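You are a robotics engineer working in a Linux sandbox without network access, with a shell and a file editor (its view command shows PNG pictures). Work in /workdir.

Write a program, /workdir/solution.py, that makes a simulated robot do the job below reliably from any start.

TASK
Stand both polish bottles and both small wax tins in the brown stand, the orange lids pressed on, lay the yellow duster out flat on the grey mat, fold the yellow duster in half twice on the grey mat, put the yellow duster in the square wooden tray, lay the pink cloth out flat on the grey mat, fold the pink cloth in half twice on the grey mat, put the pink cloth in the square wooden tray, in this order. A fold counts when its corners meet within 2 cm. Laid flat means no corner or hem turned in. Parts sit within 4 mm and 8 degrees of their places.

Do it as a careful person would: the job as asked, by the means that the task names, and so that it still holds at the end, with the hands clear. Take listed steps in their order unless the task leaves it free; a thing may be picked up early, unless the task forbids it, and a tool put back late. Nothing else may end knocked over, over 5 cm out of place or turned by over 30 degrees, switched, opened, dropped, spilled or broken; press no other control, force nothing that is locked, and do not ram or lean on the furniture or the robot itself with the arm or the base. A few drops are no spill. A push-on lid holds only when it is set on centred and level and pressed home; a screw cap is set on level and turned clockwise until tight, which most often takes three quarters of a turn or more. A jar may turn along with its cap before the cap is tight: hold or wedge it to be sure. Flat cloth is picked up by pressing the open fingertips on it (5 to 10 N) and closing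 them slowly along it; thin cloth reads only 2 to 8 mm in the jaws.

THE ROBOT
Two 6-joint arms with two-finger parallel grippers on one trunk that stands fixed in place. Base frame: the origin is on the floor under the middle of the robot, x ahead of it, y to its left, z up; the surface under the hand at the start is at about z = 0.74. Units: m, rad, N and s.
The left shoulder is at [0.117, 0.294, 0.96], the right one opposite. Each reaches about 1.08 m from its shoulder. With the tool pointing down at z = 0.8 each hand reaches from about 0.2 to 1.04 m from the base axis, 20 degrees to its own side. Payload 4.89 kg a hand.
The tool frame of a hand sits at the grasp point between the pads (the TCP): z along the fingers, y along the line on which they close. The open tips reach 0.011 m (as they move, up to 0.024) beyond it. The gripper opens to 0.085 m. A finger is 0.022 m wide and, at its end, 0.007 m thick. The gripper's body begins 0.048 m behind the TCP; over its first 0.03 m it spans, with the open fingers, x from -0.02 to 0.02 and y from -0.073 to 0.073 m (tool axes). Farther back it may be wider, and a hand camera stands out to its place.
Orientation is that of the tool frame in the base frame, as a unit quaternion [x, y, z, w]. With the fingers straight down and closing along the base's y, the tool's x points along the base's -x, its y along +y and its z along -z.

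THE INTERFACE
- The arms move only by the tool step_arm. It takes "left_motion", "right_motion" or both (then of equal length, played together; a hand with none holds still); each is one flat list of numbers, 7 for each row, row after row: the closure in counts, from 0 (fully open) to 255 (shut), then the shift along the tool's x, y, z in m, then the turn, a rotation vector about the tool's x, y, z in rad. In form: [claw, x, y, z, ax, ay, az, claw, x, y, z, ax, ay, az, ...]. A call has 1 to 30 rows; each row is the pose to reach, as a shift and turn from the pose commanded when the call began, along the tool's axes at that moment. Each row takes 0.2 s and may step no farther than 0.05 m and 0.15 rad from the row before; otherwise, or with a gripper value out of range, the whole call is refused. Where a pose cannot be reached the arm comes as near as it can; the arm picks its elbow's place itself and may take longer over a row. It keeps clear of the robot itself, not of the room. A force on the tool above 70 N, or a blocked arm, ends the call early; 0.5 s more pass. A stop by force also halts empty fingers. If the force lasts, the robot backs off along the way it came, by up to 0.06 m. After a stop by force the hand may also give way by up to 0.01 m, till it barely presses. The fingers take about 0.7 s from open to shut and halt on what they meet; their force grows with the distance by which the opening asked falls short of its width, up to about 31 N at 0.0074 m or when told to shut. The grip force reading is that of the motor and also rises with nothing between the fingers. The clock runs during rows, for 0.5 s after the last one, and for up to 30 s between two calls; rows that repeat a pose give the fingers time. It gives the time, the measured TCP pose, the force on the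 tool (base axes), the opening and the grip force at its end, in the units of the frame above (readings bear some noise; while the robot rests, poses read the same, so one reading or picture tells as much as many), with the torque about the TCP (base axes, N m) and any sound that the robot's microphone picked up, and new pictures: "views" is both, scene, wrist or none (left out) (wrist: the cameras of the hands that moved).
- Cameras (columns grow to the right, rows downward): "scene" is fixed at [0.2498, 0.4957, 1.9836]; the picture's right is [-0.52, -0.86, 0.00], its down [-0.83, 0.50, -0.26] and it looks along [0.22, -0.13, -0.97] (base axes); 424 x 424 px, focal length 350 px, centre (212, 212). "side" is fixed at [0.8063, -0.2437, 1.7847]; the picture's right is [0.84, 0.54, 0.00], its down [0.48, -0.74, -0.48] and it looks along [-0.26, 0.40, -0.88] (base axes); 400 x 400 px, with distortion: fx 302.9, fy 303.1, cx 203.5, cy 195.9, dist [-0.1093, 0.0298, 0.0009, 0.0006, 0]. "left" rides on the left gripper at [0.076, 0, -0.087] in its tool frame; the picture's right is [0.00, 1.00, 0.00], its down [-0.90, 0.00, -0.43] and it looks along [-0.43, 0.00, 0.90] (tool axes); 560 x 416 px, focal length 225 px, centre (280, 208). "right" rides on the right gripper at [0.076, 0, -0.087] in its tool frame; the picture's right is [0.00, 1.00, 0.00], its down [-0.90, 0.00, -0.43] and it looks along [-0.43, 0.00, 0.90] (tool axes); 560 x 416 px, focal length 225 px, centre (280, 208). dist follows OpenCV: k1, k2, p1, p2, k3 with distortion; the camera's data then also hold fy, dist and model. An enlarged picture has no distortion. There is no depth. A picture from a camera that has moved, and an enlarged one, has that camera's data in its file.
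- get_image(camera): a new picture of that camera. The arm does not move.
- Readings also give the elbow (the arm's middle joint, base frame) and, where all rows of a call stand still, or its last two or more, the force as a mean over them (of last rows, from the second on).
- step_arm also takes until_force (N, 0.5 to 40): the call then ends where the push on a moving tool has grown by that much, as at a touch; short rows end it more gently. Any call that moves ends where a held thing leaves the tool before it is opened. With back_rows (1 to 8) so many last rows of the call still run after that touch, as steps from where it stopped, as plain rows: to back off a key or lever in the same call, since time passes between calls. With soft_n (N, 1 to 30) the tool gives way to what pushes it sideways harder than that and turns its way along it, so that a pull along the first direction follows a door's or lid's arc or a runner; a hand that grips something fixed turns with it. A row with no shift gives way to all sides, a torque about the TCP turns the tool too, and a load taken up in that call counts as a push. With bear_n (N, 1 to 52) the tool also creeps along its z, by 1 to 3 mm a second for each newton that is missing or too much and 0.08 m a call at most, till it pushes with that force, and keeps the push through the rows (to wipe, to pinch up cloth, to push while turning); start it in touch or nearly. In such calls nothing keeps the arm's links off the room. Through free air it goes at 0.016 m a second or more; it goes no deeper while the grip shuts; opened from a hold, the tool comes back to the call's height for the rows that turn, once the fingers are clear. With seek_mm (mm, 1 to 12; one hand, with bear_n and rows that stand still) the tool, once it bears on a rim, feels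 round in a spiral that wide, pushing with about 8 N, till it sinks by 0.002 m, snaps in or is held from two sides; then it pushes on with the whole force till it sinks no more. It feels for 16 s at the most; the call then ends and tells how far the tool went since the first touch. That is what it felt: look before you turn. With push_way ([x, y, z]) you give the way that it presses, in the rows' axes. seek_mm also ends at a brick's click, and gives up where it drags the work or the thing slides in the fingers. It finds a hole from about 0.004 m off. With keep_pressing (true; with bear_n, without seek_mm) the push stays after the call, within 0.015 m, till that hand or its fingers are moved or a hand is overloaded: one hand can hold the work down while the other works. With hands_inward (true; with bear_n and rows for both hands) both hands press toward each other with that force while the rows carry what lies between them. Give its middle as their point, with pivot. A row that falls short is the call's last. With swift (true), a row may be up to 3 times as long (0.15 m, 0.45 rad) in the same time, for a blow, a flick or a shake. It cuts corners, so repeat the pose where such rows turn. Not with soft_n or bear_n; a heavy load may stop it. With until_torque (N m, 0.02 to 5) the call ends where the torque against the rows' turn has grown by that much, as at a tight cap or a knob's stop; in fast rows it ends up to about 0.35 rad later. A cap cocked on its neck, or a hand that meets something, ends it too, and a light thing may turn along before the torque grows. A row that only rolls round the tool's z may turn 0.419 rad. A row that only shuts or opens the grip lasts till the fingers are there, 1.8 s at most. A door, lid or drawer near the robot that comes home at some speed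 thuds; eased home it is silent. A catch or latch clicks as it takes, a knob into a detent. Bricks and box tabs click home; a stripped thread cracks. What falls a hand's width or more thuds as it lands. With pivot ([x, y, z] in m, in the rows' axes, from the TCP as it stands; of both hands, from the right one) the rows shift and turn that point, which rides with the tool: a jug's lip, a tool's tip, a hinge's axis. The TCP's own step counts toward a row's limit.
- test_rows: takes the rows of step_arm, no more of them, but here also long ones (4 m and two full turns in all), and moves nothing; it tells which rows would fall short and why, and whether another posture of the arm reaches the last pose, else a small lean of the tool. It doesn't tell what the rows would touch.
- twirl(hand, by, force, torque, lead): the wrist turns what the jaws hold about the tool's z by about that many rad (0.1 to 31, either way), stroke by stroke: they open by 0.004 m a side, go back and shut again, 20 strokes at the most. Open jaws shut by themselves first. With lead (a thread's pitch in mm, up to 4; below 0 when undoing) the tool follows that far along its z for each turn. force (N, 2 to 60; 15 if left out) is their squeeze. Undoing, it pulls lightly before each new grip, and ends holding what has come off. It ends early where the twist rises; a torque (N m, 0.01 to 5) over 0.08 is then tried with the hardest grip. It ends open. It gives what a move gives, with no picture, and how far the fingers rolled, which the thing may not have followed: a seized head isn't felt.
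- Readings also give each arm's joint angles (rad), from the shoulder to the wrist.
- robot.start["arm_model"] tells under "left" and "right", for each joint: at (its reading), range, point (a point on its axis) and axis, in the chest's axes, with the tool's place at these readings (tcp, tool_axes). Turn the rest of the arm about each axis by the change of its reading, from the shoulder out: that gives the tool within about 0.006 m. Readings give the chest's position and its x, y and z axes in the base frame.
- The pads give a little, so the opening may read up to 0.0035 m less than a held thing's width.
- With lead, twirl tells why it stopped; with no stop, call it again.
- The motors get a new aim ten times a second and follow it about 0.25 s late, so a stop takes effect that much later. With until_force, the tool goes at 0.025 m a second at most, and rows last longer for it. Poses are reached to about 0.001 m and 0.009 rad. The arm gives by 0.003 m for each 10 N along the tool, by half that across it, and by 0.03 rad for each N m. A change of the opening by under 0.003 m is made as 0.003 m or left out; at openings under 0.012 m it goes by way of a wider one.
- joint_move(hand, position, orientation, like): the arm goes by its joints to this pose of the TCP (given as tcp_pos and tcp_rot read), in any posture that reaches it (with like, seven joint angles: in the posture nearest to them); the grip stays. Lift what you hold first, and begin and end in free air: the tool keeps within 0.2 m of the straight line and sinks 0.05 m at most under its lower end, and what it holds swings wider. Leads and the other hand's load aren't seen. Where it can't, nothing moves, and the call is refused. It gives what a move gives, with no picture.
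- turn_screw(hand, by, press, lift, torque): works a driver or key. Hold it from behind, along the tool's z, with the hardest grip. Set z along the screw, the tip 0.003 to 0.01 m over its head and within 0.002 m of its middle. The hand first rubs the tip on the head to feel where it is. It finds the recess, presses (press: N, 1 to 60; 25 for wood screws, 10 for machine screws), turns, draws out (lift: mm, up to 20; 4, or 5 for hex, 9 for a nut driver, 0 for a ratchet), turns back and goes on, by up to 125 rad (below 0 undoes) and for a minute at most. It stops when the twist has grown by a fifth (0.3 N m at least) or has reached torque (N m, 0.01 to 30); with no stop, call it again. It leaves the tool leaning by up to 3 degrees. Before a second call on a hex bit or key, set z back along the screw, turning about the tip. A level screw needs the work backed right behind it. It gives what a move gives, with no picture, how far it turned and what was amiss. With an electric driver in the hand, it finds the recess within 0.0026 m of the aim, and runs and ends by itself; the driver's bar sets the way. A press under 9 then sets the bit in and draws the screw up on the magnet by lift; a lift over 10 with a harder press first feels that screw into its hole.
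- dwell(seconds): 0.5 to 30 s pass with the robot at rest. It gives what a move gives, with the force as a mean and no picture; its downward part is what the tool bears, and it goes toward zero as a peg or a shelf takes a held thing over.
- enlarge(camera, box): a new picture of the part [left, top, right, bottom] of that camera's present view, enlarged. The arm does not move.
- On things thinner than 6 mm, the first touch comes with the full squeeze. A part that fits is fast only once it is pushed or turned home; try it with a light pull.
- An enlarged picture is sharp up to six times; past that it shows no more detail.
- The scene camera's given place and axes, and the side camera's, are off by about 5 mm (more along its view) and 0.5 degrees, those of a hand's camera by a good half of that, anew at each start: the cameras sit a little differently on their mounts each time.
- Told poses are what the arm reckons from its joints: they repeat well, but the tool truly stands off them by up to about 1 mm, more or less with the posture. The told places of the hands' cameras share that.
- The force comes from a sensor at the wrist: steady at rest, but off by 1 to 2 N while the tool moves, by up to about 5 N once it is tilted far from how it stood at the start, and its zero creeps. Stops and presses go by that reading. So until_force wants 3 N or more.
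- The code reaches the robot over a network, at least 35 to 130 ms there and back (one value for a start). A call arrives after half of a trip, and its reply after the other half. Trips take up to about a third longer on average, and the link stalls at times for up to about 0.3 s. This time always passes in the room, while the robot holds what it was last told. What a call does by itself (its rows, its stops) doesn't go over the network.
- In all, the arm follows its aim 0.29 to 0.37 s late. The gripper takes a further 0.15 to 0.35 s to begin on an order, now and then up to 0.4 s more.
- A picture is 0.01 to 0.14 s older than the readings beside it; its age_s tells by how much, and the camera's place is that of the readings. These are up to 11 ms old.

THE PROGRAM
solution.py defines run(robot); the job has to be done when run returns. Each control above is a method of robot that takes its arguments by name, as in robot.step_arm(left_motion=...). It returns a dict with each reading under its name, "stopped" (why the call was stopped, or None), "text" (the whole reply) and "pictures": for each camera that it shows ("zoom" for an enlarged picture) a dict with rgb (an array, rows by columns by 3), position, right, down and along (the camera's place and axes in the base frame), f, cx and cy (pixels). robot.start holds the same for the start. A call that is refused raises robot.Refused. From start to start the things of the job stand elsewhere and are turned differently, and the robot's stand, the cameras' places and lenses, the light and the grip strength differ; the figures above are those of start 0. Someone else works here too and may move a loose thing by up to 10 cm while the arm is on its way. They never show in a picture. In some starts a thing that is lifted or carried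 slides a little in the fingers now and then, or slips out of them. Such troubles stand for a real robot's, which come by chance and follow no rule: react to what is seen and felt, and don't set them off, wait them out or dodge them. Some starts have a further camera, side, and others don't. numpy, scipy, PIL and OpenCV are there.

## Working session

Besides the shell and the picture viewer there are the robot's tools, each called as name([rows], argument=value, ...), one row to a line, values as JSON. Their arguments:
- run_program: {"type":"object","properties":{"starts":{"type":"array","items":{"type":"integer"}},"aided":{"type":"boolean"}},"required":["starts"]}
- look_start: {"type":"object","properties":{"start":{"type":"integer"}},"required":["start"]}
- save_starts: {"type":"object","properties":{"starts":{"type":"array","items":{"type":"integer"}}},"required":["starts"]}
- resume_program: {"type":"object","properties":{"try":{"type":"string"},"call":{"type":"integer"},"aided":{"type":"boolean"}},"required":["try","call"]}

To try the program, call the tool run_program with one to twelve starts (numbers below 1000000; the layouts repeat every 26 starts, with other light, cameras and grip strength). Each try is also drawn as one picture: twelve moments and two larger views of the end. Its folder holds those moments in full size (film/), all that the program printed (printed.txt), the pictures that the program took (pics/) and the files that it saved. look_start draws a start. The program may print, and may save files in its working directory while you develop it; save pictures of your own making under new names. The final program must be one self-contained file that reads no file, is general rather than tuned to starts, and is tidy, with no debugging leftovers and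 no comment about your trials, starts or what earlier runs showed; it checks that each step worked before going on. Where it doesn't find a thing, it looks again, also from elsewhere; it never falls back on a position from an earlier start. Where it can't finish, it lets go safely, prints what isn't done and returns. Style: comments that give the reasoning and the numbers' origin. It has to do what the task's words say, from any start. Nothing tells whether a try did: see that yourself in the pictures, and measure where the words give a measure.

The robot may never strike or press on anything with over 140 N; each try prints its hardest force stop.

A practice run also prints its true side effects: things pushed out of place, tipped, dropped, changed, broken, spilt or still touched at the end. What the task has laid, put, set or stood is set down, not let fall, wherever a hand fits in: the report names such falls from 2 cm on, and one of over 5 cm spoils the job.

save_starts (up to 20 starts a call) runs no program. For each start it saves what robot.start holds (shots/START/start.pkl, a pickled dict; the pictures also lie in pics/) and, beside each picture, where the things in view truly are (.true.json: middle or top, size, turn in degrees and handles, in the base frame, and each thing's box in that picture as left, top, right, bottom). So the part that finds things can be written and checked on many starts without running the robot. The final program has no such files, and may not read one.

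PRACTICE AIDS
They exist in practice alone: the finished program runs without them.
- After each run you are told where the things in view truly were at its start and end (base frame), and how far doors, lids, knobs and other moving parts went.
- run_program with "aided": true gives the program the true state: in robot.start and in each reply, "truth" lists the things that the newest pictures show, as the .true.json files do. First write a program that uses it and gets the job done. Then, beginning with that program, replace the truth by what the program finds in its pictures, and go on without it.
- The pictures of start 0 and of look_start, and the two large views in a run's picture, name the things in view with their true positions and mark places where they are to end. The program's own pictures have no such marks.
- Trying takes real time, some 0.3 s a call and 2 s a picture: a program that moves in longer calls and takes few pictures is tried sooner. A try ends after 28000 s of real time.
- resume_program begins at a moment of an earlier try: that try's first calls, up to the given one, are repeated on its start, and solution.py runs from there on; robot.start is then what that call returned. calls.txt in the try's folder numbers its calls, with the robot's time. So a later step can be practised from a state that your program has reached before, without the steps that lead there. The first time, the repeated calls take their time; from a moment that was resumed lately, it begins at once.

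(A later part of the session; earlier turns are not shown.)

```bash
cd /workdir; sed -n 1,260p src/60_cloth.py
```

```text
# ---------------------------------------------------------------------------------------------
# The tray
# ---------------------------------------------------------------------------------------------
TRAY_HALF = np.array([0.125, 0.1225])
TRAY_FLOOR, TRAY_RIM = TABLE_Z + 0.007, TABLE_Z + 0.035


class Tray:
    def __init__(self, rig):
        self.rig = rig
        self.middle, self.along = rig.mat + [0.18, -0.4], None      # where to look first
        self.level = TRAY_FLOOR     # on which the next cloth comes to lie

    def find(self):
        rig = self.rig
        for shift in ((0, 0), (0, 0), (-0.12, 0), (0, 0.15), (0, 0), (0, 0)):
            centre = self.middle + shift
            rig.travel({LEFT: rig.park(LEFT), RIGHT: rig.vantage(RIGHT, centre, 0.42, heading(RIGHT, centre))}, JAW, hold=2)
            if self.seen_in(rig.look_at(RIGHT, centre, 0.24, TRAY_RIM), centre) and dist(self.middle, centre) < 0.05:
                return
        raise Trouble('the tray was not found')

    def seen_in(self, view, near):
        """Takes the tray's place from its wooden rim in a view of the right hand, if it shows."""
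        red, blue, _ = view.chroma(self.rig.grey[RIGHT])
        grid = Grid(near, 0.26, 0.002)
        found = find_box(grid, grid.draw(view, (red > 0.04) * (blue < -0.17) * view.free(), TRAY_RIM), TRAY_HALF, 0.007)
        if found:
            self.middle, self.along = found
            self.rig.keep_clear_of('tray', self.middle, self.along, TRAY_HALF, TRAY_RIM)
        return bool(found)

    def holds(self, points, margin=0.0):
        """Whether all points lie within the tray's outer edge by the margin."""
        local = (np.asarray(points) - self.middle) @ np.array([self.along, across(self.along)]).T
        return bool(np.all(np.abs(local) < TRAY_HALF - margin))


# ---------------------------------------------------------------------------------------------
# One cloth, from its heap to the tray
# ---------------------------------------------------------------------------------------------
HEAP, FLAT, STRIP, PACKET = range(4)
STAGES = ('not laid flat', 'not folded', 'folded only once', 'not in the tray')
INSET_GRIP = 0.014      # a finger is 22 mm wide, so this far from a corner it is wholly on the hem
TUCK = 0.036            # jaws this wide raise a pleat some 15 mm high
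class Spoiled(Exception): pass  # dev


def doubt(excess, scale):
    """1 while a measure keeps within its limit, falling off as it exceeds it."""
    return float(np.exp(-(max(excess, 0) / scale) ** 2))


def cleanness(scan, grip):
    """How likely the inner finger is to meet a single layer there, and the outer one bare ground."""
    def spots(runs):
        return np.array([grip.xy + s * grip.inward + t * across(grip.inward) for s in runs for t in (-0.009, 0, 0.009)])

    inner, outer = spots(np.linspace(-0.004, 0.024, 7)), spots((-0.024, -0.018))
    on_cloth = scan.grid.read(scan.mask, inner)
    if on_cloth.mean() < 0.6:
        return 0.0
    low = doubt(np.percentile(scan.grid.read(scan.height, inner)[on_cloth], 85) - 0.006, 0.008)
    return (0.15 + 0.85 * low) * (1 - 0.7 * scan.grid.read(scan.mask, outer).mean())


def rank_pairs(scan, hung_from):
    """Pairs of grips for two hands, as (worth, grip, grip, whether they span a whole hem).

    Hung from two neighbouring corners the cloth falls flat. Hung from any fair length of one
    hem it shows the opposite hem with both its corners. Two tips at random only spread it a little.
    A hem lies lower than a fold; also, folds run toward the place that the cloth last hung from.
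    """
    count = len(scan.outline)
    tips = {corner.index: corner for corner in scan.corners}
    spots = sorted(set(tips) | {i for i in range(0, count, 5) if all(abs(wrap(i - k, count)) > 7 for k in tips)})

    def grip_at(index, sense):
        """For a hem that runs on from here along the outline (sense 1) or against it."""
        if index not in tips:
            return edge_grip(scan.outline[index], scan.inward[index])
        arm = tips[index].arms[sense < 0]
        return edge_grip(tips[index].xy + INSET_GRIP / np.tan(min(tips[index].angle, np.pi / 2) / 2) * arm, sense * across(arm))

    grips = {(i, sense): grip_at(i, sense) for i in spots for sense in (1, -1)}
    clean = {key: cleanness(scan, grip) for key, grip in grips.items()}
    pairs = []
    for a, b in itertools.permutations(spots, 2):
        steps, span = (b - a) % count, dist(grips[a, 1].held, grips[b, -1].held)
        if not 0.09 < span < LONG or steps > count / 2:
            continue
        along = unit(scan.outline[b] - scan.outline[a])
        bow = (scan.stretch(a, steps) - scan.outline[a]) @ across(along)
        low = doubt(np.mean(scan.stretch(a, steps, scan.rim) > 0.0065) - 0.2, 0.3)
        ray = (scan.outline[a] + scan.outline[b]) / 2 - hung_from
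        if np.linalg.norm(ray) > 0.15 and unit(ray) @ across(along) < -0.55:
            low = max(low, 0.6)
        # An outward bulge hides a corner; an inward one may be just a pleat in the hem.
        one_hem = low * doubt(-bow.min() - 0.012, 0.018) * doubt(bow.max() - 0.015, 0.03)
        merits = [tips[i].merit if i in tips else 0 for i in (a, b)]
        both = merits[0] * merits[1]
        between = any(c.merit > 0.4 and 0 < (c.index - a) % count < steps for c in scan.corners)
        whole = both * max(one_hem, 0.0 if between else 0.55)
        part = (1 - both) * max(one_hem, 0.25 * (a in tips and b in tips)) * (span + 0.1 * sum(merits))
        single = clean[a, 1] * clean[b, -1]
        pairs.append((whole * single ** 0.5 + part * single ** 0.2, grips[a, 1], grips[b, -1], whole > 0.3))
    return pairs


class Cloth:
    def __init__(self, rig, hands, tray, fabric):
        self.rig, self.hands, self.tray, self.fabric = rig, hands, tray, fabric
        self.place = rig.mat + [-0.03, 0.42]    # where to look first: the bench left of the mat
        # The place for the flat cloth, well inside the mat, that is nearest to both arms.
        self.site = np.clip([0.55, 0.0], rig.mat - MAT_HALF + LONG / 2 + 0.04, rig.mat + MAT_HALF - LONG / 2 - 0.04)
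        self.hung_from = self.place
        self.hangs_by_one = 0       # in a row
        self.missed = []            # grips that have failed on the cloth as it lies now
        self.mended = set()         # repairs tried since it was last laid down
        self.open_side = None       # of the folded cloth: the way from its middle to its free hems
        self.ridge_side = None      # the way from its middle to its last fold
        self.stage = HEAP
        self.count = 0  # dev

    def run(self, rounds=60):
        """Each round looks at the cloth and takes it a stage on, or back to the start if it lies badly."""
        self.locate()
        for _ in range(rounds):
            if time.time() - _T0 > V['limit']: break  # dev
            try:
                scan = self.scan()
                in_tray = self.tray.holds(scan.middle)
                V['peek'] = scan.area > 0.8 * SHORT * LONG or self.stage > HEAP  # dev
                if self.stage >= STRIP and self.is_packet(scan) and (in_tray or self.on_mat(scan.outline)):
                    if self.stage == PACKET and self.tray.holds(scan.outline):
                        return
                    self.stage = PACKET
                    self.stow(scan)
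                elif self.stage >= FLAT and self.is_strip(scan):
                    self.stage = STRIP
                    self.fold_again(scan)
                elif self.is_flat(scan):
                    self.stage = FLAT
                    self.fold_once(scan)
                elif self.stage > HEAP:
                    self.stage = HEAP
                    self.unfold(scan)
                else:
                    self.flatten(scan)
            except Trouble as trouble:
                note('TROUBLE', trouble)  # dev
                self.hands.let_go(self.site)
        raise Trouble('the %s is %s' % (self.fabric.name, STAGES[self.stage]))

    # ----- seeing

    def locate(self):
        """Finds the cloth in a wide view, trying further places if it is not where it was left."""
        rig = self.rig
        bench = Grid(rig.mat + BENCH.mean(axis=0), (BENCH[1] - BENCH[0]) / 2 + [0.05, 0], 0.004)
        for centre in (self.place, rig.mat, rig.mat + [-0.1, 0.35], rig.mat + [0.1, 0.3], rig.mat + [0, -0.35]):
            hand = self.watcher(centre)
            rig.travel({hand: rig.vantage(hand, centre, 0.55, heading(hand, centre))}, JAW, hold=1)
            view = rig.look(hand)
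            colour = bench.draw(view, self.fabric.colour(*view.chroma(rig.grey[hand])) * view.free(), MAT_Z + 0.01)
            if (colour > 0.5).sum() * bench.cell ** 2 > 0.006:      # a tight heap covers twice that
                self.place = bench.points()[largest_patch(colour > 0.5)[0]].mean(axis=0)
                return
        raise Trouble('the %s was not found' % self.fabric.name)

    def watcher(self, xy):
        """The hand that looks at this place; the other one is sent out of the way."""
        hand, other = HANDS if xy[1] > self.rig.mat[1] - MAT_HALF[1] else HANDS[::-1]
        if dist(self.rig.pose(other)[:3], self.rig.park(other)[:3]) > 0.01:
            self.rig.travel({other: self.rig.park(other)}, JAW)
        return hand

    def scan(self):
        """Four views 14 cm apart from 0.5 m up give the heights to about a millimetre."""
        rig = self.rig
        for _ in range(3):
            hand, views = self.watcher(self.place), []
            aside = min(0, rig.corner[1] - 0.3 - self.place[1])     # room for the arm by the wall
            for dx, dy in ((0, -0.07), (-0.07, 0), (0, 0.07), (0.06, 0)):
                goal = rig.vantage(hand, self.place, 0.5, 0.0, (dx, dy + aside))
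                if rig.clearance({hand: goal}) > 0.005:
                    rig.travel({hand: goal}, JAW, hold=2)
                    views.append(rig.look_at(hand, self.place, 0.22))
            with suppress(Trouble):
                if len(views) < 2:
                    raise Trouble('no two views are to be had')
                floor = TRAY_FLOOR if self.tray.holds(self.place) else MAT_Z
                scan = Scan(views, rig.grey[hand], self.fabric, self.place, 0.26, floor)
                if np.abs(scan.outline - self.place).max() < 0.25 and dist(scan.middle, self.place) < 0.09:
                    self.place = scan.middle
                    self.record(scan, hand)  # dev
                    return scan
            self.locate()
        raise Trouble('the %s could not be made out' % self.fabric.name)

    def record(self, scan, hand):  # dev
        rig = self.rig  # dev
        self.truth = t = next((t for t in rig.truth or [] if t['name'] == self.fabric.name), None)  # dev
        self.count += 1  # dev
        pickle.dump(dict(views=[v.picture for v in scan.views], mount=rig.mount[hand], grey=rig.grey[hand], centre=scan.grid.origin + 0.26, truth=t, name=self.fabric.name, mat=rig.mat, hung=self.hung_from, stage=self.stage, open_side=self.open_side, ridge_side=self.ridge_side, floor=TRAY_FLOOR if self.tray.holds(self.place) else MAT_Z), open('scan_%s%02d.pkl' % (self.fabric.name[0], self.count), 'wb'))  # dev
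        self.errors = None  # dev
        if t:  # dev
            c = np.array(t['own_corners']); d = np.linalg.norm(c[:, None] - c, axis=2)  # dev
            self.errors = (min(max(d[0, 1], d[2, 3]), max(d[1, 2], d[0, 3])), d.max())  # dev
        note('scan', self.fabric.name[0], self.count, rig.state['time'], round(time.time() - _T0), 'area %.4f' % scan.area, t and 'open %.2f e1 %.0f e2 %.0f' % (t['lies_open'], self.errors[0] * 1000, self.errors[1] * 1000), [round(c.merit, 2) for c in scan.corners], t and t['own_corners'])  # dev
        self.show(scan)  # dev

    def show(self, scan, plan=None):  # dev
        cv2.imwrite('scan_%s%02d.png' % (self.fabric.name[0], self.count), scan.picture(self.truth, [(g.xy, g.inward * max(g.gap, 0.01) / 2) for g in (plan.grips.values() if plan else ())]))  # dev

    # ----- spreading

    def line(self, pull, length, drag, site=None):
        """Where to let the cloth hang so that it comes to lie on the site. The whole way stays
        over the mat, so that a cloth that slips out falls neither off the bench nor on the stand."""
        run = length + drag
        slack = np.maximum(MAT_HALF - [0.05, 0.04] - run / 2 * np.abs(pull), 0)
        middle = (self.site if site is None else site) - (drag + BLADE) / 2 * pull
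        return np.clip(middle, self.rig.mat - slack, self.rig.mat + slack) - run / 2 * pull

    def hang(self, scan, plan, stretch=False, iron=True):
        self.show(scan, plan)  # dev
        self.missed += [grip.xy for grip in plan.grips.values()]
        self.hands.pinch(plan)
        self.missed, self.mended = [], set()
        self.hands.go(plan.up, 0.035)
        if stretch:
            self.hands.stretch(plan)
        self.hands.lay_down(plan, iron)
        self.hung_from = np.mean([path[-1][:2] for path in plan.down.values()], axis=0)
        self.place = (self.hung_from + np.mean([path[0][:2] for path in plan.down.values()], axis=0)) / 2 + 0.02 * plan.pull

    def fresh(self, grip):
        """A factor against grips that have just failed, with some chance in it."""
        return 0.35 ** sum(dist(grip.xy, xy) < 0.018 for xy in self.missed) * np.exp(0.1 * self.hands.chance.normal())

    def hangs_by_two(self, grips, length, width, drag):
        for order, k in itertools.product((grips, grips[::-1]), range(4)):
            pull = way(k * np.pi / 2)
            yield from self.hands.hangs(dict(zip(HANDS, order)), length, width, self.line(pull, length, drag), pull, drag)

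    def spread(self, scan):
        """Hangs the cloth from the most promising pair of places, or else from one, and lays it down."""
        on_mat = np.all(np.abs(scan.middle - self.rig.mat) < MAT_HALF)
        pairs = [(worth * self.fresh(a) * self.fresh(b), a, b, whole)
                 for worth, a, b, whole in (rank_pairs(scan, self.hung_from) if on_mat else ())]
        tried = []
        for worth, a, b, whole in sorted(pairs, key=lambda pair: -pair[0]):
            if worth < 0.11 / (1 + self.hangs_by_one) or len(tried) > 7:
                break
            if any(dist(a.xy, c.xy) + dist(b.xy, d.xy) < 0.03 for c, d in tried):
                continue
            tried.append((a, b))
```

```bash
cd /workdir; sed -n 260,500p src/60_cloth.py; cat src/90_run.py
```

```text
            tried.append((a, b))
            span = dist(a.held, b.held)
            taut = whole and span > SHORT - 2 * INSET_GRIP - 0.012
            width = span if taut else min(span + (0.2 if whole else 0.08), LONG - 2 * INSET_GRIP)
            plan = self.hands.easiest(self.hangs_by_two((a, b), LONG - BLADE if whole else 0.33, width, 0.05))
            if plan:
                note('PAIR', round(worth, 2), whole, round(span, 2), plan.pull.round(), 'flip' if unit(plan.up[LEFT][-1][:2] - plan.up[RIGHT][-1][:2]) @ across(plan.pull) * (across(plan.grips[LEFT].inward + plan.grips[RIGHT].inward) @ (plan.grips[LEFT].xy - plan.grips[RIGHT].xy)) > 0 else 'plain')  # dev
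                self.hang(scan, plan, stretch=not taut)
                self.hangs_by_one = 0
                return
        self.spread_by_one(scan, self.single_grips(scan))

    def single_grips(self, scan):
        """Tips of the outline, best first: hung from a corner the cloth shows the opposite one.
        The tip farthest from where it last hung is a corner. Pinches from above come last."""
        options = []
        for corner in scan.corners:
            grip = edge_grip(corner.xy, unit(corner.arms[0] + corner.arms[1]), BLADE + 0.006)
            far = dist(corner.xy, self.hung_from)
            options.append(((0.2 + corner.merit) * (0.3 + cleanness(scan, grip)) * (0.1 + far) ** 2 * self.fresh(grip), grip))
        from_above = [Grip(scan.middle + 0.015 * self.hands.chance.normal(size=2), way(k * np.pi / 4), 0.05, 9) for k in range(4)]
        tips = [grip for _, grip in sorted(options, key=lambda option: -option[0])]
        return from_above + tips if len(self.missed) % 4 == 3 else tips + from_above

    def spread_by_one(self, scan, grips):
        """One hand draws the cloth across the mat, best from right to left: that leaves its lowest
        corner lying bare where both hands can reach it."""
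        for grip in grips:
            plan = self.hands.easiest(
                (handicap + 0.3 * (pull[1] < 0), plan) for hand in HANDS for pull in (way(np.pi / 2), way(-np.pi / 2))
                for handicap, plan in self.hands.hangs({hand: grip}, 0.39, 0, self.line(pull, 0.39, 0.03), pull, 0.03))
            if plan:
                note('ONE', list(plan.starts), plan.pull.round())  # dev
                self.hang(scan, plan)
                self.hangs_by_one += 1
                return
        raise Trouble('no grip on the %s is within reach' % self.fabric.name)

    # ----- making it quite flat

    def flaws(self, scan):
        """For each corner and each hem, its worst measure as a share of what a flat cloth may show.
        A part that is turned in takes 20 mm or more off the outline and lies over 10 mm high."""
        hems = scan.hems
        corners = [max(scan.lack(hem.ends[0]) / 0.0105, scan.peak(hem.ends[0], 0.035) / 0.021) for hem in hems]
        first_long = hems[0].length + hems[2].length > hems[1].length + hems[3].length
        edges = []
        for k, hem in enumerate(hems):
            depth = (LONG, SHORT)[(k % 2 == 0) == first_long]
            short_by = depth - min(hems[k - 1].length, hems[(k + 1) % 4].length)
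            edges.append(max(np.percentile(hem.rim, 90) / 0.0105, short_by / 0.012) + np.mean(hem.rim))
        return np.array(corners), np.array(edges)

    def on_mat(self, points):
        return bool(np.all(np.abs(points - self.rig.mat) < MAT_HALF))

    def is_flat(self, scan):
        return scan.area > 0.95 * SHORT * LONG and np.max(self.flaws(scan)) < 1 and self.on_mat(scan.outline)

    def flatten(self, scan):
        """A cloth that is nearly flat gets each of two repairs once, before it is hung anew."""
        if scan.area > 0.9 * SHORT * LONG:
            corners, edges = self.flaws(scan)
            note('  flaws', corners, edges, self.on_mat(scan.outline))  # dev
            for repair in (self.draw_out, self.smooth) if edges.max() > 1 else (self.smooth, self.draw_out):
                if repair.__name__ not in self.mended:
                    self.mended.add(repair.__name__)
                    if repair(scan, corners, edges):
                        return
        self.spread(scan)

    def strokes(self, grips):
        """Ways to move fingertips along the cloth, each by its grip's slide."""
        for starts in itertools.product(*(self.hands.pinch_poses(hand, grip) for hand, grip in grips.items())):
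            starts = dict(zip(grips, starts))
            ends = {hand: [shifted(q, grips[hand].held - grips[hand].xy)] for hand, q in starts.items()}
            yield 0, Plan(grips, starts, {hand: [] for hand in grips}, ends, -grips[next(iter(grips))].inward)

    def smooth(self, scan, corners, edges):
        """A fingertip skims outward over each corner that stands up or lies over, and presses it."""
        done = False
        for k in np.flatnonzero(corners > 1):
            hem = scan.hems[k]
            inward = unit(hem.along - scan.hems[k - 1].along)
            run = 2 * min(scan.lack(hem.ends[0]), 0.04) + 0.025
            grip = Grip(hem.ends[0] + (run + 0.015) * inward, inward, 0.0, slide=-run)
            plan = self.hands.easiest(option for hand in HANDS for option in self.strokes({hand: grip}))
            if plan:
                note('SMOOTH', k, list(plan.starts))  # dev
                self.show(scan, plan)  # dev
                self.hands.hover(plan, 0.0)
                self.hands.go({hand: [raised(q, 0.004), raised(plan.down[hand][0], 0.003)] for hand, q in plan.starts.items()},
                              0.005, until_force=5)
                self.hands.press({hand: path[0] for hand, path in plan.down.items()}, 5)
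                self.rig.withdraw(plan.starts, 0.09)
                done = True
        return done

    def draw_out(self, scan, corners, edges):
        """Slides the cloth away from its worst side: what is turned under stays behind and unrolls."""
        worst = np.maximum(edges, np.maximum(corners, np.roll(corners, -1))) + 0.3 * edges
        for k in np.argsort(-worst)[:2]:
            hem = scan.hems[(k + 2) % 4]
            run = max((run for run in (0.06, 0.05, 0.04, 0.03) if self.on_mat(hem.ends - (run + 0.006) * hem.inward)), default=0)
            grips = [Grip(hem.at(at) + 0.025 * hem.inward, hem.inward, 0.015, slide=-run) for at in (0.04, hem.length - 0.04)]
            plan = run and worst[k] > 1.2 and self.hands.easiest(
                option for order in (grips, grips[::-1]) for option in self.strokes(dict(zip(HANDS, order))))
            if plan:
                note('DRAG', k, run)  # dev
                self.show(scan, plan)  # dev
                self.hands.hover(plan, 0.015)
                self.hands.press(plan.starts, 4)
                self.rig.move({hand: shifted(self.rig.pose(hand), -run * hem.inward) for hand in HANDS},
                              step=0.01, despite_loss=True, bear_n=4)
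                self.rig.withdraw(HANDS, 0.09)
                self.place = self.place - run * hem.inward
                return True
        return False

    # ----- folding

    def side(self, scan, outward):
        """The index of the side that faces this way."""
        return int(np.argmin([hem.inward @ outward for hem in scan.hems]))

    def is_strip(self, scan):
        if self.errors: return 0.038 < scan.area < 0.053 and self.errors[0] < 0.02 and self.errors[1] > 0.25 and self.on_mat(scan.outline)  # dev
        return 0.038 < scan.area < 0.053 and self.on_mat(scan.outline)

    def is_packet(self, scan):
        if self.errors: return 0.017 < scan.area < 0.028 and self.errors[1] < 0.03  # dev
        return 0.017 < scan.area < 0.028

    def fold_once(self, scan):
        """Both hands pinch up the middle line, so that the halves hang level, and lay them down.

        The half that leads comes to lie below. A corner of it that curls up would be turned under.
        """
        bias, drag = 0.003, 0.07
        bias, drag = float(self.hands.chance.choice([0, 0.004])), float(self.hands.chance.choice([0.05, 0.09]))  # dev

        def options():
            for k, hem in enumerate(scan.hems):
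                sides = scan.hems[k - 1], scan.hems[(k + 1) % 4]
                grips = [Grip(side.at(side.length / 2) + INSET_GRIP * side.inward + bias * hem.inward, side.along, TUCK)
                         for side in sides]
                curl = max(scan.peak(end, 0.03) for end in hem.ends)
                length = (sides[0].length + sides[1].length) / 4 - 0.012
                for handicap, plan in self.hangs_by_two(grips, length, dist(grips[0].xy, grips[1].xy), drag):
                    if way(bearing(plan.pull) - plan.turn) @ hem.inward < 0:
                        yield handicap + 25 * curl, plan

        plan = self.hands.easiest(options())
        if not plan:
            raise Trouble('no first fold is within reach')
        note('FOLD1', bias, drag, plan.pull.round(2), round(plan.turn, 2), [q[4:].round(2) for q in plan.starts.values()])  # dev
        self.hang(scan, plan, iron=False)
        self.open_side = -plan.pull

    def fold_again(self, scan):
        """One hand pinches up the middle of the first fold, the only place that holds both layers.

        The halves of the strip fall together, and are laid down near the right arm.
        """
        closed = scan.hems[self.side(scan, -self.open_side)]
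        inset, gap, length, drag = 0.016, TUCK, 0.16, 0.07
        inset, gap, drag = float(self.hands.chance.choice([0.012, 0.022])), float(self.hands.chance.choice([0.036, 0.044])), float(self.hands.chance.choice([0.05, 0.09]))  # dev
        grip = Grip(closed.at(closed.length / 2) + inset * closed.inward, closed.along, gap)
        site = np.clip([0.55, -0.05], self.rig.mat - MAT_HALF + 0.13, self.rig.mat + MAT_HALF - 0.13)

        def options():
            for hand, pull in itertools.product(HANDS, way(np.arange(4) * np.pi / 2).T):
                aside = way(bearing(closed.inward) + wrap(bearing(pull) - bearing(closed.along), np.pi))
                line = self.line(pull, length, drag, site - 0.04 * aside)
                for handicap, plan in self.hands.hangs({hand: grip}, length, 0, line, pull, drag):
                    # The right hand has to reach the second fold, which ends up under this hand.
                    yield handicap + 5 * max(0, dist(plan.down[hand][-1][:2] + 0.06 * aside, SHOULDER[RIGHT][:2]) - 0.87), plan

        plan = self.hands.easiest(options())
        if not plan:
            raise Trouble('no second fold is within reach')
        note('FOLD2', inset, gap, drag, plan.pull.round(2), round(plan.turn, 2), list(plan.starts), [q[4:].round(2) for q in plan.starts.values()])  # dev
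        self.hang(scan, plan, iron=False)
        # Hanging from one end of the second fold, the cloth droops by 20 degrees or so.
        aside = way(bearing(closed.inward) + plan.turn)
        self.ridge_side, self.open_side = unit(plan.pull + 0.4 * aside), unit(0.4 * aside - plan.pull)
        self.place = self.hung_from - 0.08 * plan.pull + 0.04 * aside

    def stow(self, scan):
        """The right hand takes the second fold by its middle, which holds all four layers and
        lets them hang square, and lays the cloth in the tray."""
        rig, tray = self.rig, self.tray
        tray.find()
        ridge = scan.hems[self.side(scan, self.ridge_side)]
        grip = Grip(ridge.at(ridge.length / 2) + 0.013 * ridge.inward, ridge.inward, 0.042)
        length = ((scan.outline - ridge.middle) @ ridge.inward).max() - 0.015
        # The hems come down 15 mm inside one wall, and the open fingers end 8 mm short of the other.
        start, end = -0.100, 0.080
        rig.boxes.pop('tray')
        try:
            plan = self.hands.easiest(
                option for pull in way(bearing(tray.along) + np.arange(4) * np.pi / 2).T
                for option in self.hands.hangs({RIGHT: grip}, length, 0, tray.middle + start * pull, pull,
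                                               end - start - length, tray.level, np.array([tray.middle[0], grip.xy[1]])))
            if not plan:
                raise Trouble('the way to the tray is out of reach')
            note('STOW', plan.pull.round(2), round(plan.turn, 2), 'flip' if way(bearing(grip.inward) + plan.turn) @ plan.pull > 0 else 'plain', round(length, 3), plan.starts[RIGHT][4:].round(2), within_reach(RIGHT, plan.down[RIGHT], TIPS)[[0, -1], 4:].round(2).tolist())  # dev
            self.show(scan, plan)  # dev
            self.hands.pinch(plan)
            self.hands.go(plan.up, 0.03)
            # Someone may have moved the tray meanwhile.
            before = tray.middle
            view = rig.look(RIGHT)
            pickle.dump((view.picture, rig.mount[RIGHT], rig.grey[RIGHT], tray.middle, tray.along, [t for t in rig.truth or [] if 'tray' in t['name']]), open('over_%s%02d.pkl' % (self.fabric.name[0], self.count), 'wb'))  # dev
            if tray.seen_in(view, before) and dist(tray.middle, before) > 0.02:
                note('TRAYMOVED', tray.middle - before)  # dev
                plan.down[RIGHT] = shifted(plan.down[RIGHT], tray.middle - before)
                self.hands.go({RIGHT: shifted(self.hands.tips(RIGHT), tray.middle - before)})
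            self.hands.lay_down(plan)
        finally:
            rig.keep_clear_of('tray', tray.middle, tray.along, TRAY_HALF, TRAY_RIM)
        self.ridge_side, self.open_side = plan.pull, -plan.pull
        self.place = self.hung_from = tray.middle

    def unfold(self, scan):
        """Takes up the top layer alone, by pinches from above near its free corners."""
        free = scan.hems[self.side(scan, self.open_side)]
        grips = [Grip(free.at(run) + 0.02 * free.inward, free.along, 0.044, 9) for run in (0.035, free.length - 0.035)]
        note('UNFOLD', round(free.length, 3))  # dev
        if self.tray.holds(scan.middle): raise Spoiled  # dev
        plan = free.length > 0.25 and self.hands.easiest(
            self.hangs_by_two(grips, LONG - BLADE, dist(grips[0].xy, grips[1].xy), 0.05))
        if plan:
            self.hang(scan, plan)
        else:
            self.spread_by_one(scan, sorted(grips, key=lambda grip: scan.peak(grip.xy, 0.02)) + self.single_grips(scan))


def run(robot):
    rig = Rig(robot)
    hands = Hands(rig)
    V.update(limit=V.get('limit', 4000))  # dev
    hands.chance = np.random.default_rng(int(robot.start['pictures']['scene']['position'][0] * 1e5))  # dev
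    try:
        rig.survey()
        pickle.dump((rig.mount, rig.grey, rig.mat), open('rig.pkl', 'wb'))  # dev
        tray = Tray(rig)
        tray.find()
        parts = Parts(rig, tray)
        try:
            parts.run()
        except Trouble as trouble:
            print('Not done:', trouble)
            note('PARTSFAILED', trouble)  # dev
        note('parts done', rig.state['time'], time.time() - _T0)  # dev
        along = way(np.pi / 2) if parts.along is None else parts.along
        rig.keep_clear_of('stand', parts.stand, along, STAND_HALF, SEAT[LID] + LID.height)
        rig.keep_clear_of('bottles', parts.stand - 0.07 * along, along, (0.05, 0.02), SEAT[BOTTLE] + BOTTLE.height)
        for fabric in (YELLOW, PINK):
            note('CLOTH', fabric.name)  # dev
            with suppress(Spoiled):  # dev
                Cloth(rig, hands, tray, fabric).run()
                note('DONE')  # dev
            tray.level = TRAY_FLOOR + 0.014
    except Trouble as trouble:
        print('Not done:', trouble)
        note('FAILED', trouble)  # dev
    note('end', rig.state['time'], time.time() - _T0)  # dev
```

```bash
cd /workdir; ls runs | tail -30; ls runs/024_start32 | head -20; grep -n -B6 "leant" runs/024_start32/log.txt | cut -c1-260 | head -80
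```

```text
017_start19
017_start2
017_start23
017_start3
017_start4
017_start5
017_start7
017_start9
018_start1
019_start1
020_start1
021_start1
022_start1
023_start1
024_start26
024_start28
024_start29
024_start30
024_start31
024_start32
024_start34
024_start36
024_start44
024_start45
024_start53
024_start59
025_start29
026_start29
027_start29
028_start29
cal_left.pkl
cal_right.pkl
calls.txt
film
film.png
log.txt
pics
printed.txt
rig.pkl
scan_y01.pkl
scan_y01.png
scan_y02.pkl
scan_y02.png
scan_y03.pkl
scan_y03.png
scan_y04.pkl
scan_y04.png
scan_y05.pkl
scan_y05.png
scan_y06.pkl
128-  plans 60 2.0
129-PAIR 0.13 False 0.12 [1. 0.] flip
130-  bear 367.1 [(0.7421, 4.34), (0.7406, 4.68)]
131-  shut 380.2 [(0.7434, 5.89, 0.002), (0.7418, 6.01, 0.0023)]
132-  lifted 381.8 [(0.0017, 21.4), (0.0023, 32.3)]
133-  stretch 387.4 0.12949293028413525 0.06899861284918571 [(array([ 0.8,  0.2, -1. ]), 0.0017), (array([ 1.5,  0.1, -0.1]), 0.0023)]
134:  !! 392.3 ['the right forearm leant on something, up to 27 N', 'stops so far: 1', 'stopped in row 20 (right hand): the arm was blocked (forearm on something outside); the commanded pose is now the measured one']
135-TROUBLE stopped in row 20 (right hand): the arm was blocked (forearm on something outside); the commanded pose is now the measured one
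136:  !! 393.8 ['the right forearm leant on something, up to 7 N', 'stops so far: 1']
137:  !! 395.1 ['the right forearm leant on something, up to 6 N', 'stops so far: 1']
138:  !! 396.5 ['the right forearm leant on something, up to 8 N', 'stops so far: 1']
139:  !! 397.8 ['the right forearm leant on something, up to 8 N', 'stops so far: 1']
--
305-  !! 724.8 ['stops so far: 1']
306-  !! 726.0 ['stops so far: 1']
307-  stretch 726.0 0.2438367430509993 0.04416325694900072 [(array([ 1.2, -2.3,  0.3]), 0.0029), (array([ 1.2,  1.6, -0.3]), 0.002)]
308-  !! 730.7 ['stops so far: 1']
309-  laid 730.7 [0.0029, 0.002]
310-  !! 732.2 ['stops so far: 1']
311:  !! 735.3 ['the right forearm leant on something, up to 29 N', 'stops so far: 1']
312:  !! 736.7 ['the right forearm leant on something, up to 9 N', 'stops so far: 1']
--
331-  !! 771.9 ['stops so far: 1']
332-  !! 773.8 ['stops so far: 1']
333-  stretch 773.8 0.21428634894966522 0.05930796630040028 [(array([ 1.3, -0.7, -0.5]), 0.0017), (array([ 1.3,  1.8, -0.4]), 0.0032)]
334-  !! 778.5 ['stops so far: 1']
335-  laid 778.5 [0.0012, 0.0032]
336-  !! 780.4 ['stops so far: 1']
337:  !! 783.5 ['the right forearm leant on something, up to 47 N', 'hardest press of base, trunk or arm so far: 46 N', 'stops so far: 1']
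--
357-  !! 824.3 ['hardest press of base, trunk or arm so far: 46 N', 'stops so far: 1']
358-  !! 825.5 ['hardest press of base, trunk or arm so far: 46 N', 'stops so far: 1']
359-  stretch 825.5 0.2066864633154464 0.08131353668455363 [(array([ 1.4, -2.9, -0.3]), 0.002), (array([1.5, 3. , 0.1]), 0.0023)]
360-  !! 830.2 ['hardest press of base, trunk or arm so far: 46 N', 'stops so far: 1']
361-  laid 830.2 [0.002, 0.0023]
362-  !! 832.7 ['hardest press of base, trunk or arm so far: 46 N', 'stops so far: 1']
363:  !! 836.2 ['the right forearm leant on something, up to 81 N', 'hardest press of base, trunk or arm so far: 80 N', 'stops so far: 2', 'stopped in row 11 (right hand): the arm was blocked (forearm on something outside); the commanded pose is now the measur
--
384-  !! 873.4 ['hardest press of base, trunk or arm so far: 80 N', 'stops so far: 2']
385-  !! 874.5 ['hardest press of base, trunk or arm so far: 80 N', 'stops so far: 2']
386-  stretch 874.5 0.21772706749991444 0.0702729325000856 [(array([ 1.3, -5.6,  0. ]), 0.002), (array([1.3, 5.2, 0.3]), 0.0023)]
387-  !! 879.2 ['hardest press of base, trunk or arm so far: 80 N', 'stops so far: 2']
388-  laid 879.2 [0.002, 0.0023]
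389-  !! 882.2 ['hardest press of base, trunk or arm so far: 80 N', 'stops so far: 2']
390:  !! 885.3 ['the right forearm leant on something, up to 70 N', 'hardest press of base, trunk or arm so far: 80 N', 'stops so far: 2']
391:  !! 887.4 ['the right forearm leant on something, up to 8 N', 'hardest press of base, trunk or arm so far: 80 N', 'stops so far: 2']
--
444-  !! 978.9 ['hardest press of base, trunk or arm so far: 80 N', 'stops so far: 2']
445-  !! 980.0 ['hardest press of base, trunk or arm so far: 80 N', 'stops so far: 2']
446-  stretch 980.0 0.15841815173231713 0.08337529137675012 [(array([ 1.2, -2.6, -0.9]), 0.0029), (array([1.2, 3.5, 0.3]), 0.002)]
447-  !! 984.9 ['hardest press of base, trunk or arm so far: 80 N', 'stops so far: 2']
448-  laid 984.9 [0.0029, 0.002]
449-  !! 986.4 ['hardest press of base, trunk or arm so far: 80 N', 'stops so far: 2']
450:  !! 988.0 ['the right forearm leant on something, up to 73 N', 'hardest press of base, trunk or arm so far: 80 N', 'stops so far: 3', 'stopped in row 5 (right hand): the arm was blocked (forearm on something outside); the commanded pose is now the measure
451-TROUBLE stopped in row 5 (right hand): the arm was blocked (forearm on something outside); the commanded pose is now the measured one
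452:  !! 989.3 ['the right forearm leant on something, up to 12 N', 'hardest press of base, trunk or arm so far: 80 N', 'stops so far: 3']
453:  !! 990.5 ['the right forearm leant on something, up to 12 N', 'hardest press of base, trunk or arm so far: 80 N', 'stops so far: 3']
--
477-  !! 1042.2 ['hardest press of base, trunk or arm so far: 80 N', 'stops so far: 3']
478-  !! 1043.4 ['hardest press of base, trunk or arm so far: 80 N', 'stops so far: 3']
479-  stretch 1043.4 0.16850640895048843 0.08139072094137728 [(array([ 0.9, -3.7,  0.4]), 0.0023), (array([ 1.1,  3.9, -0.5]), 0.0029)]
480-  !! 1048.1 ['hardest press of base, trunk or arm so far: 80 N', 'stops so far: 3']
481-  laid 1048.1 [0.0023, 0.0029]
482-  !! 1050.6 ['hardest press of base, trunk or arm so far: 80 N', 'stops so far: 3']
483:  !! 1052.5 ['the right forearm leant on something, up to 72 N', 'hardest press of base, trunk or arm so far: 80 N', 'stops so far: 4', 'stopped in row 7 (right hand): the arm was blocked (forearm on something outside); the commanded pose is now the measur
484-TROUBLE stopped in row 7 (right hand): the arm was blocked (forearm on something outside); the commanded pose is now the measured one
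485:  !! 1053.8 ['the right forearm leant on something, up to 11 N', 'hardest press of base, trunk or arm so far: 80 N', 'stops so far: 4']
486:  !! 1055.1 ['the right forearm leant on something, up to 9 N', 'hardest press of base, trunk or arm so far: 80 N', 'stops so far: 4']
--
554-  !! 1191.6 ['hardest press of base, trunk or arm so far: 80 N', 'stops so far: 4']
555-  !! 1193.2 ['hardest press of base, trunk or arm so far: 80 N', 'stops so far: 4']
556-  stretch 1193.2 0.19195213686680304 0.06832476577637367 [(array([ 1.2, -0.8,  0.5]), 0.002), (array([ 0.7,  0.8, -0.6]), 0.0023)]
557-  !! 1197.9 ['hardest press of base, trunk or arm so far: 80 N', 'stops so far: 4']
558-  laid 1197.9 [0.002, 0.0023]
559-  !! 1199.4 ['hardest press of base, trunk or arm so far: 80 N', 'stops so far: 4']
560:  !! 1202.7 ['the right forearm leant on something, up to 102 N', 'hardest press of base, trunk or arm so far: 99 N', 'stops so far: 5', 'stopped in row 10 (right hand): the arm was blocked (forearm on something outside); the commanded pose is now the meas
--
581-  !! 1244.0 ['hardest press of base, trunk or arm so far: 99 N', 'stops so far: 5']
582-  !! 1245.3 ['hardest press of base, trunk or arm so far: 99 N', 'stops so far: 5']
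583-  stretch 1245.3 0.1919112226728873 0.07712705796446728 [(array([ 0.8, -1.6,  0.4]), 0.002), (array([1.6, 2. , 0. ]), 0.0017)]
```

```bash
cd /workdir; cat exp/e2.py; cat exp/lab.py; head -c 1500 runs/024_start32/calls.txt
```

```text
def run(robot):
    L = Lab(robot, PKL, YELLOW, (0.55, 0.365)); rig, hands, c = L.rig, L.hands, L.c
    scan = c.scan()
    def corner(scan, near):
        k = int(np.argmin([dist(h.ends[0], near) for h in scan.hems]))
        return scan.hems[k].ends[0], unit(scan.hems[k].along - scan.hems[k - 1].along)
    def yaw_for(hand, xy, inward):
        n = heading(hand, xy); return n + wrap(bearing(inward) - np.pi / 2 - n, np.pi)
    def iron(tip, inward, pin, wide, level, hold, tilt=0.08):
        yaw = yaw_for(LEFT, tip, inward)
        def at(gap, z=0, t=tilt): return pose(tip + (pin - gap / 2) * inward, MAT_Z + z, yaw, -t * inward)
        g0 = 0.013
        rig.travel({LEFT: within_reach(LEFT, at(g0, 0.06), TIPS)}, g0, floor=0.86)
        hands.go({LEFT: at(g0, 0.025)})
        hands.press({LEFT: at(g0)}, 5); L.snap('pressed')
        base = rig.pose(LEFT)
        def row(g): return np.r_[raised(shifted(base, -(g - g0) / 2 * inward), tip_reach(g) - tip_reach(g0) + np.sin(tilt) * (g - g0) / 2), g]
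        rig.move({LEFT: [row(g) for g in np.arange(g0 + 0.004, wide + 0.001, 0.004)]}, bear_n=5, despite_loss=True); L.snap('open')
        if level:
            q = rig.pose(LEFT); q2 = q.copy(); q2[4:] = 0.02 * inward; q2[:2] -= TIPS * (tilt + 0.02) * inward; q2[2] -= 0.0015
            rig.move({LEFT: q2}, hold=3, bear_n=8, despite_loss=True)
            for _ in range(hold): rig.move({LEFT: rig.pose(LEFT)}, hold=25, bear_n=8)
            L.snap('level')
        rig.withdraw([LEFT], 0.07); L.snap('after')
    tip, inward = corner(scan, (0.41, 0.22))
    L.watch(RIGHT, tip, unit(np.array([-0.3, 1.0])))
    iron(tip, inward, 0.06, 0.065, False, 0)
    rig.travel({h: rig.park(h) for h in HANDS}, JAW); scan = c.scan(); tip, inward = corner(scan, (0.41, 0.22))
    L.watch(RIGHT, tip, unit(np.array([-0.3, 1.0])))
    iron(tip, inward, 0.058, 0.049, True, 0)
    iron(tip, inward, 0.058, 0.049, True, 4)
    rig.travel({h: rig.park(h) for h in HANDS}, JAW); scan = c.scan()
    # two hands: left pins, right sweeps corner 0
    tip, inward = corner(scan, (0.69, 0.2))
    L.eye = None
    pin = pose(scan.middle + 0.04 * inward, MAT_Z, heading(LEFT, scan.middle))
    yaw = yaw_for(RIGHT, tip, inward)
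    def at(run, z): return pose(tip + run * inward, MAT_Z + z, yaw)
    rig.travel({LEFT: within_reach(LEFT, raised(pin, 0.06), TIPS), RIGHT: within_reach(RIGHT, at(0.05, 0.06), TIPS)}, 0.0, floor=0.86)
    hands.press({LEFT: pin}, 5)
    hands.press({RIGHT: at(0.05, 0)}, 3); L.eyes('down', [RIGHT])
    rig.move({RIGHT: shifted(rig.pose(RIGHT), -0.044 * inward)}, step=0.004, bear_n=3, despite_loss=True); L.eyes('swept', [RIGHT])
    rig.withdraw([RIGHT], 0.04); L.eyes('after', [RIGHT])
    rig.withdraw(HANDS, 0.05)
    rig.travel({h: rig.park(h) for h in HANDS}, JAW)
    c.scan()


class Lab:
    """Experiments from a resumed state, with one hand watching from the side."""
    def __init__(self, robot, pkl, fabric, place):
        self.rig = rig = Rig(robot)
        rig.mount, rig.grey, rig.mat = pickle.loads(pkl)
        rig.corner = rig.mat + WALLS
        for h in HANDS: rig.opening[h] = min(JAW, rig.gap(h))
        st = rig.mat + [-0.015, -0.411]
        rig.keep_clear_of('stand', st, way(np.pi / 2), STAND_HALF, SEAT[LID] + LID.height)
        rig.keep_clear_of('bottles', st + [0, -0.07], way(np.pi / 2), (0.05, 0.02), SEAT[BOTTLE] + BOTTLE.height)
        self.hands = Hands(rig); self.tray = Tray(rig); self.tray.along = way(np.pi / 2)
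        self.c = Cloth(rig, self.hands, self.tray, fabric); self.c.place = np.array(place)
        self.n = 0; self.eye = None

    def watch(self, hand, xy, d, far=0.2):
        self.eye, self.at = hand, np.r_[xy, MAT_Z + 0.02]
        psi = heading(hand, xy - far * d)
        q = pose(xy - far * d, 0.80, psi + wrap(bearing(d) - psi), 0.35 * d)
        try:
            self.rig.travel({hand: q}, JAW, floor=0.86)
        except Trouble as e:
            note('no watch', e)

    def snap(self, tag, half=0.07, at=None):
        rig, h = self.rig, self.eye
        if h is None: return
        axes = rig.axes(h)
        local = ((self.at if at is None else at) - rig.state[h + '_tcp_pos'] - axes @ CAMERA_AT) @ (axes @ CAMERA_AXES.T)
        u, v = 225 * local[:2] / local[2] + [280, 208]; r = 225 * half / local[2]
        box = [max(u - r, 0), max(v - 0.74 * r, 0), min(u + r, 559), min(v + 0.74 * r, 415)]
        im = rig.look(h, box).rgb[::-1, ::-1, ::-1].copy()
        t = next((t for t in rig.truth or [] if t['name'] == self.c.fabric.name), None)
        cv2.putText(im, tag, (5, 20), 0, 0.7, (255, 255, 255), 2)
        cv2.imwrite('snap_%02d.png' % self.n, im); self.n += 1
        c = t and np.array(t['own_corners'])
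        note('snap', tag, rig.state['time'], [(round(rig.gap(x), 4), self.hands.tips(x)[:3].round(4), rig.force(x)) for x in HANDS if x != h][0], t and ((c - c[0] * [1, 1, 0] - [0, 0, MAT_Z]) * 1000).round().astype(int).tolist())

    def pinch(self, hand, grip, yaw, force=6, snaps=True):
        rig, hands = self.rig, self.hands
        q = pose(grip.xy, MAT_Z, yaw, grip.tilt * grip.inward)
        rig.travel({hand: within_reach(hand, raised(q, 0.06), TIPS)}, grip.gap, floor=0.86)
        hands.go({hand: raised(q, 0.035)})
        hands.press({hand: q}, force)
        if snaps: self.snap('pressed')
        shares = np.linspace(0, 1, int(grip.gap / 0.004) + 1)[1:]
        base = rig.pose(hand)
        for part in np.array_split(shares, 2 if snaps else 1):
            rig.move({hand: [np.r_[shifted(at_height(base, rig.pose(hand)[2]), t * (grip.held - grip.xy)), (1 - t) * grip.gap] for t in part]}, bear_n=force)
            if snaps: self.snap('closing')
        hands.go({hand: [raised(hands.tips(hand), z) for z in (0.004, 0.008, 0.012, 0.025)]})
        self.snap('lifted')

    def release(self, hand, pull, gap=0.014, back=0.045):
        rig, hands = self.rig, self.hands
        self.snap('laid')
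        rig.move({hand: raised(rig.pose(hand), 0.004)}, gap, despite_loss=True)
        self.snap('opened')
        q = rig.pose(hand)
        rig.move({hand: [shifted(raised(q, 0.004), back * pull), shifted(raised(q, 0.03), (back + 0.02) * pull)]}, step=0.008, despite_loss=True)
        self.snap('gone')
        rig.withdraw([hand], 0.08)
        self.snap('later')

    def eyes(self, tag, hands=HANDS):
        for h in hands:
            im = self.rig.look(h, [130, 90, 430, 312]).rgb[:, :, ::-1].copy()
            cv2.putText(im, tag + ' ' + h[0], (5, 20), 0, 0.7, (255, 255, 255), 2)
            cv2.imwrite('snap_%02d.png' % self.n, im); self.n += 1
        self.tell(tag)

    def tell(self, tag):
        rig = self.rig
        t = next((t for t in rig.truth or [] if t['name'] == self.c.fabric.name), None)
        c = t and np.array(t['own_corners'])
        note('snap', tag, rig.state['time'], [round(rig.gap(x), 4) for x in HANDS], t and ((c - c[0] * [1, 1, 0] - [0, 0, MAT_Z]) * 1000).round().astype(int).tolist())

    def halve(self, scan, points, along, length, bias, gap=0.036, only=None):
        """centre-lift by two points; the leading half is longer by 2*bias"""
        c = self.c
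        def options():
            for sense in (1, -1):
                grips = [Grip(p - sense * bias * along, along, gap) for p in points]
                for handicap, plan in c.hangs_by_two(grips, length - 0.015, dist(*points), 0.08):
                    if way(bearing(plan.pull) - plan.turn) @ along * sense > 0 and (only is None or (plan.pull @ only > 0.9 and abs(plan.turn) < 0.7)):
                        yield handicap, plan
        plan = self.hands.easiest(options())
        note('HALVE', plan.pull.round(2), round(plan.turn, 2), {h: q.round(3) for h, q in plan.starts.items()})
        c.show(scan, plan)
        return plan

    def do(self, plan, look=True, pinch=None):
        rig, hands, c = self.rig, self.hands, self.c
        hs = list(plan.starts)
        if pinch: pinch(plan)
        else: hands.pinch(plan)
        if look: self.eyes('lifted', hs)
        hands.go(plan.up, 0.03)
        if look: self.eyes('up', hs)
        hands.go(plan.down, 0.03)
        if look: self.eyes('laid', hs)
        rig.set_gap(hs, max(g.gap for g in plan.grips.values()), despite_loss=True)
        rig.withdraw(hs, 0.09)
        c.place = np.mean([p[-1][:2] for p in plan.down.values()], axis=0) - 0.075 * plan.pull

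    def shut(self, plan, force=6):
        rig, hands = self.rig, self.hands
        gap = max(g.gap for g in plan.grips.values())
        hands.press(plan.starts, force)
        rig.move({h: [np.r_[shifted(rig.pose(h), t * (g.held - g.xy)), (1 - t) * gap] for t in (0.33, 0.67, 1)] for h, g in plan.grips.items()}, bear_n=force)
        hands.go({h: [raised(hands.tips(h), z) for z in (0.004, 0.008, 0.012, 0.025)] for h in plan.starts})

    def carry(self, scan, grip, length, pull, centre, roll=0.0, side=None, eye=LEFT):
        """right hand alone; roll leans the tool about the closing line toward `side`"""
        rig, hands, c = self.rig, self.hands, self.c
        drag = 0.06
        plan = hands.easiest(hands.hangs({RIGHT: grip}, length, 0, centre - (length / 2 + drag) * pull, pull, drag))
        note('CARRY', plan.pull.round(2), round(plan.turn, 2), plan.starts[RIGHT].round(3), plan.down[RIGHT][-1].round(3))
        c.show(scan, plan)
        hands.hover(plan, grip.gap)
        hands.press(plan.starts, 6); self.eyes('pressed', [RIGHT])
        self.shut(plan); self.eyes('lifted', [RIGHT])
        hands.go(plan.up, 0.03); self.eyes('up', [RIGHT])
        self.far_eye('up', hands.tips(RIGHT)[:3] - [0, 0, 0.08])
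        hands.go(plan.down, 0.03); self.eyes('laid', [RIGHT])
        rig.set_gap([RIGHT], grip.gap, despite_loss=True)
        rig.withdraw([RIGHT], 0.09)
        c.place = centre

    def far_eye(self, tag, at, hand=LEFT):
        rig = self.rig
        d = unit(at[:2] - rig.pose(hand)[:2])
        psi = heading(hand, at[:2] - 0.26 * d)
        try:
            rig.travel({hand: within_reach(hand, pose(at[:2] - 0.26 * d, 0.84, psi + wrap(bearing(d) - psi), 0.9 * d))}, JAW, floor=0.86)
        except Trouble as e:
            note('no watch', e); return
        self.eye = hand
        self.snap(tag, 0.15, at)
        rig.travel({hand: rig.park(hand)}, JAW)
1 1.6 s step_arm
2 4.3 s step_arm
3 4.3 s get_image
4 6.9 s step_arm
5 7.0 s get_image
6 9.8 s step_arm
7 9.9 s get_image
8 12.4 s step_arm
9 12.5 s get_image
10 15.6 s step_arm
11 15.7 s get_image
12 17.8 s step_arm
13 17.9 s get_image
14 20.5 s step_arm
15 20.6 s get_image
16 23.4 s step_arm
17 26.3 s step_arm
18 26.4 s get_image
19 28.9 s step_arm
20 28.9 s get_image
21 31.9 s step_arm
22 31.9 s get_image
23 34.5 s step_arm
24 34.5 s get_image
25 37.8 s step_arm
26 37.9 s get_image
27 39.8 s step_arm
28 39.9 s get_image
29 43.5 s step_arm
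30 43.5 s enlarge
31 47.3 s step_arm
32 47.4 s enlarge
33 49.9 s step_arm
34 50.0 s enlarge
35 53.3 s step_arm
36 53.4 s enlarge
37 56.7 s step_arm
38 56.8 s enlarge
39 58.7 s step_arm
40 58.8 s enlarge
41 62.3 s step_arm
42 64.0 s step_arm
43 64.1 s enlarge
44 67.8 s step_arm
45 67.9 s enlarge
46 72.9 s step_arm
47 74.2 s step_arm
48 75.3 s step_arm
49 77.6 s step_arm
50 77.7 s enlarge
51 80.0 s step_arm
52 80.1 s enlarge
53 83.4 s step_arm
54 83.5 s enlarge
55 86.4 s step_arm
56 86.5 s enlarge
57 88.5 s step_arm
58 88.5 s enlarge
59 92.0 s step_arm
60 93.7 s step_arm
61 93.8 s enlarge
62 97.8 s step_arm
63 97.8 s enlarge
64 103.0 s step_arm
65 104.3 s step_arm
66 105.4 s step_arm
67 107.7 s step_arm
68 107.7 s enlarge
69 110.3 s step_arm
70 110.4 s enlarge
71 113.7 s step_arm
72 113.8 s enlarge
73 116.1 s step_arm
74 116.2 s enlarge
75 118.1 s step_arm
76 118.2 s enlarge
77 120.1 s step_arm
78 121.8 s step_arm
79 121.9 s enlarge
80 125.
```

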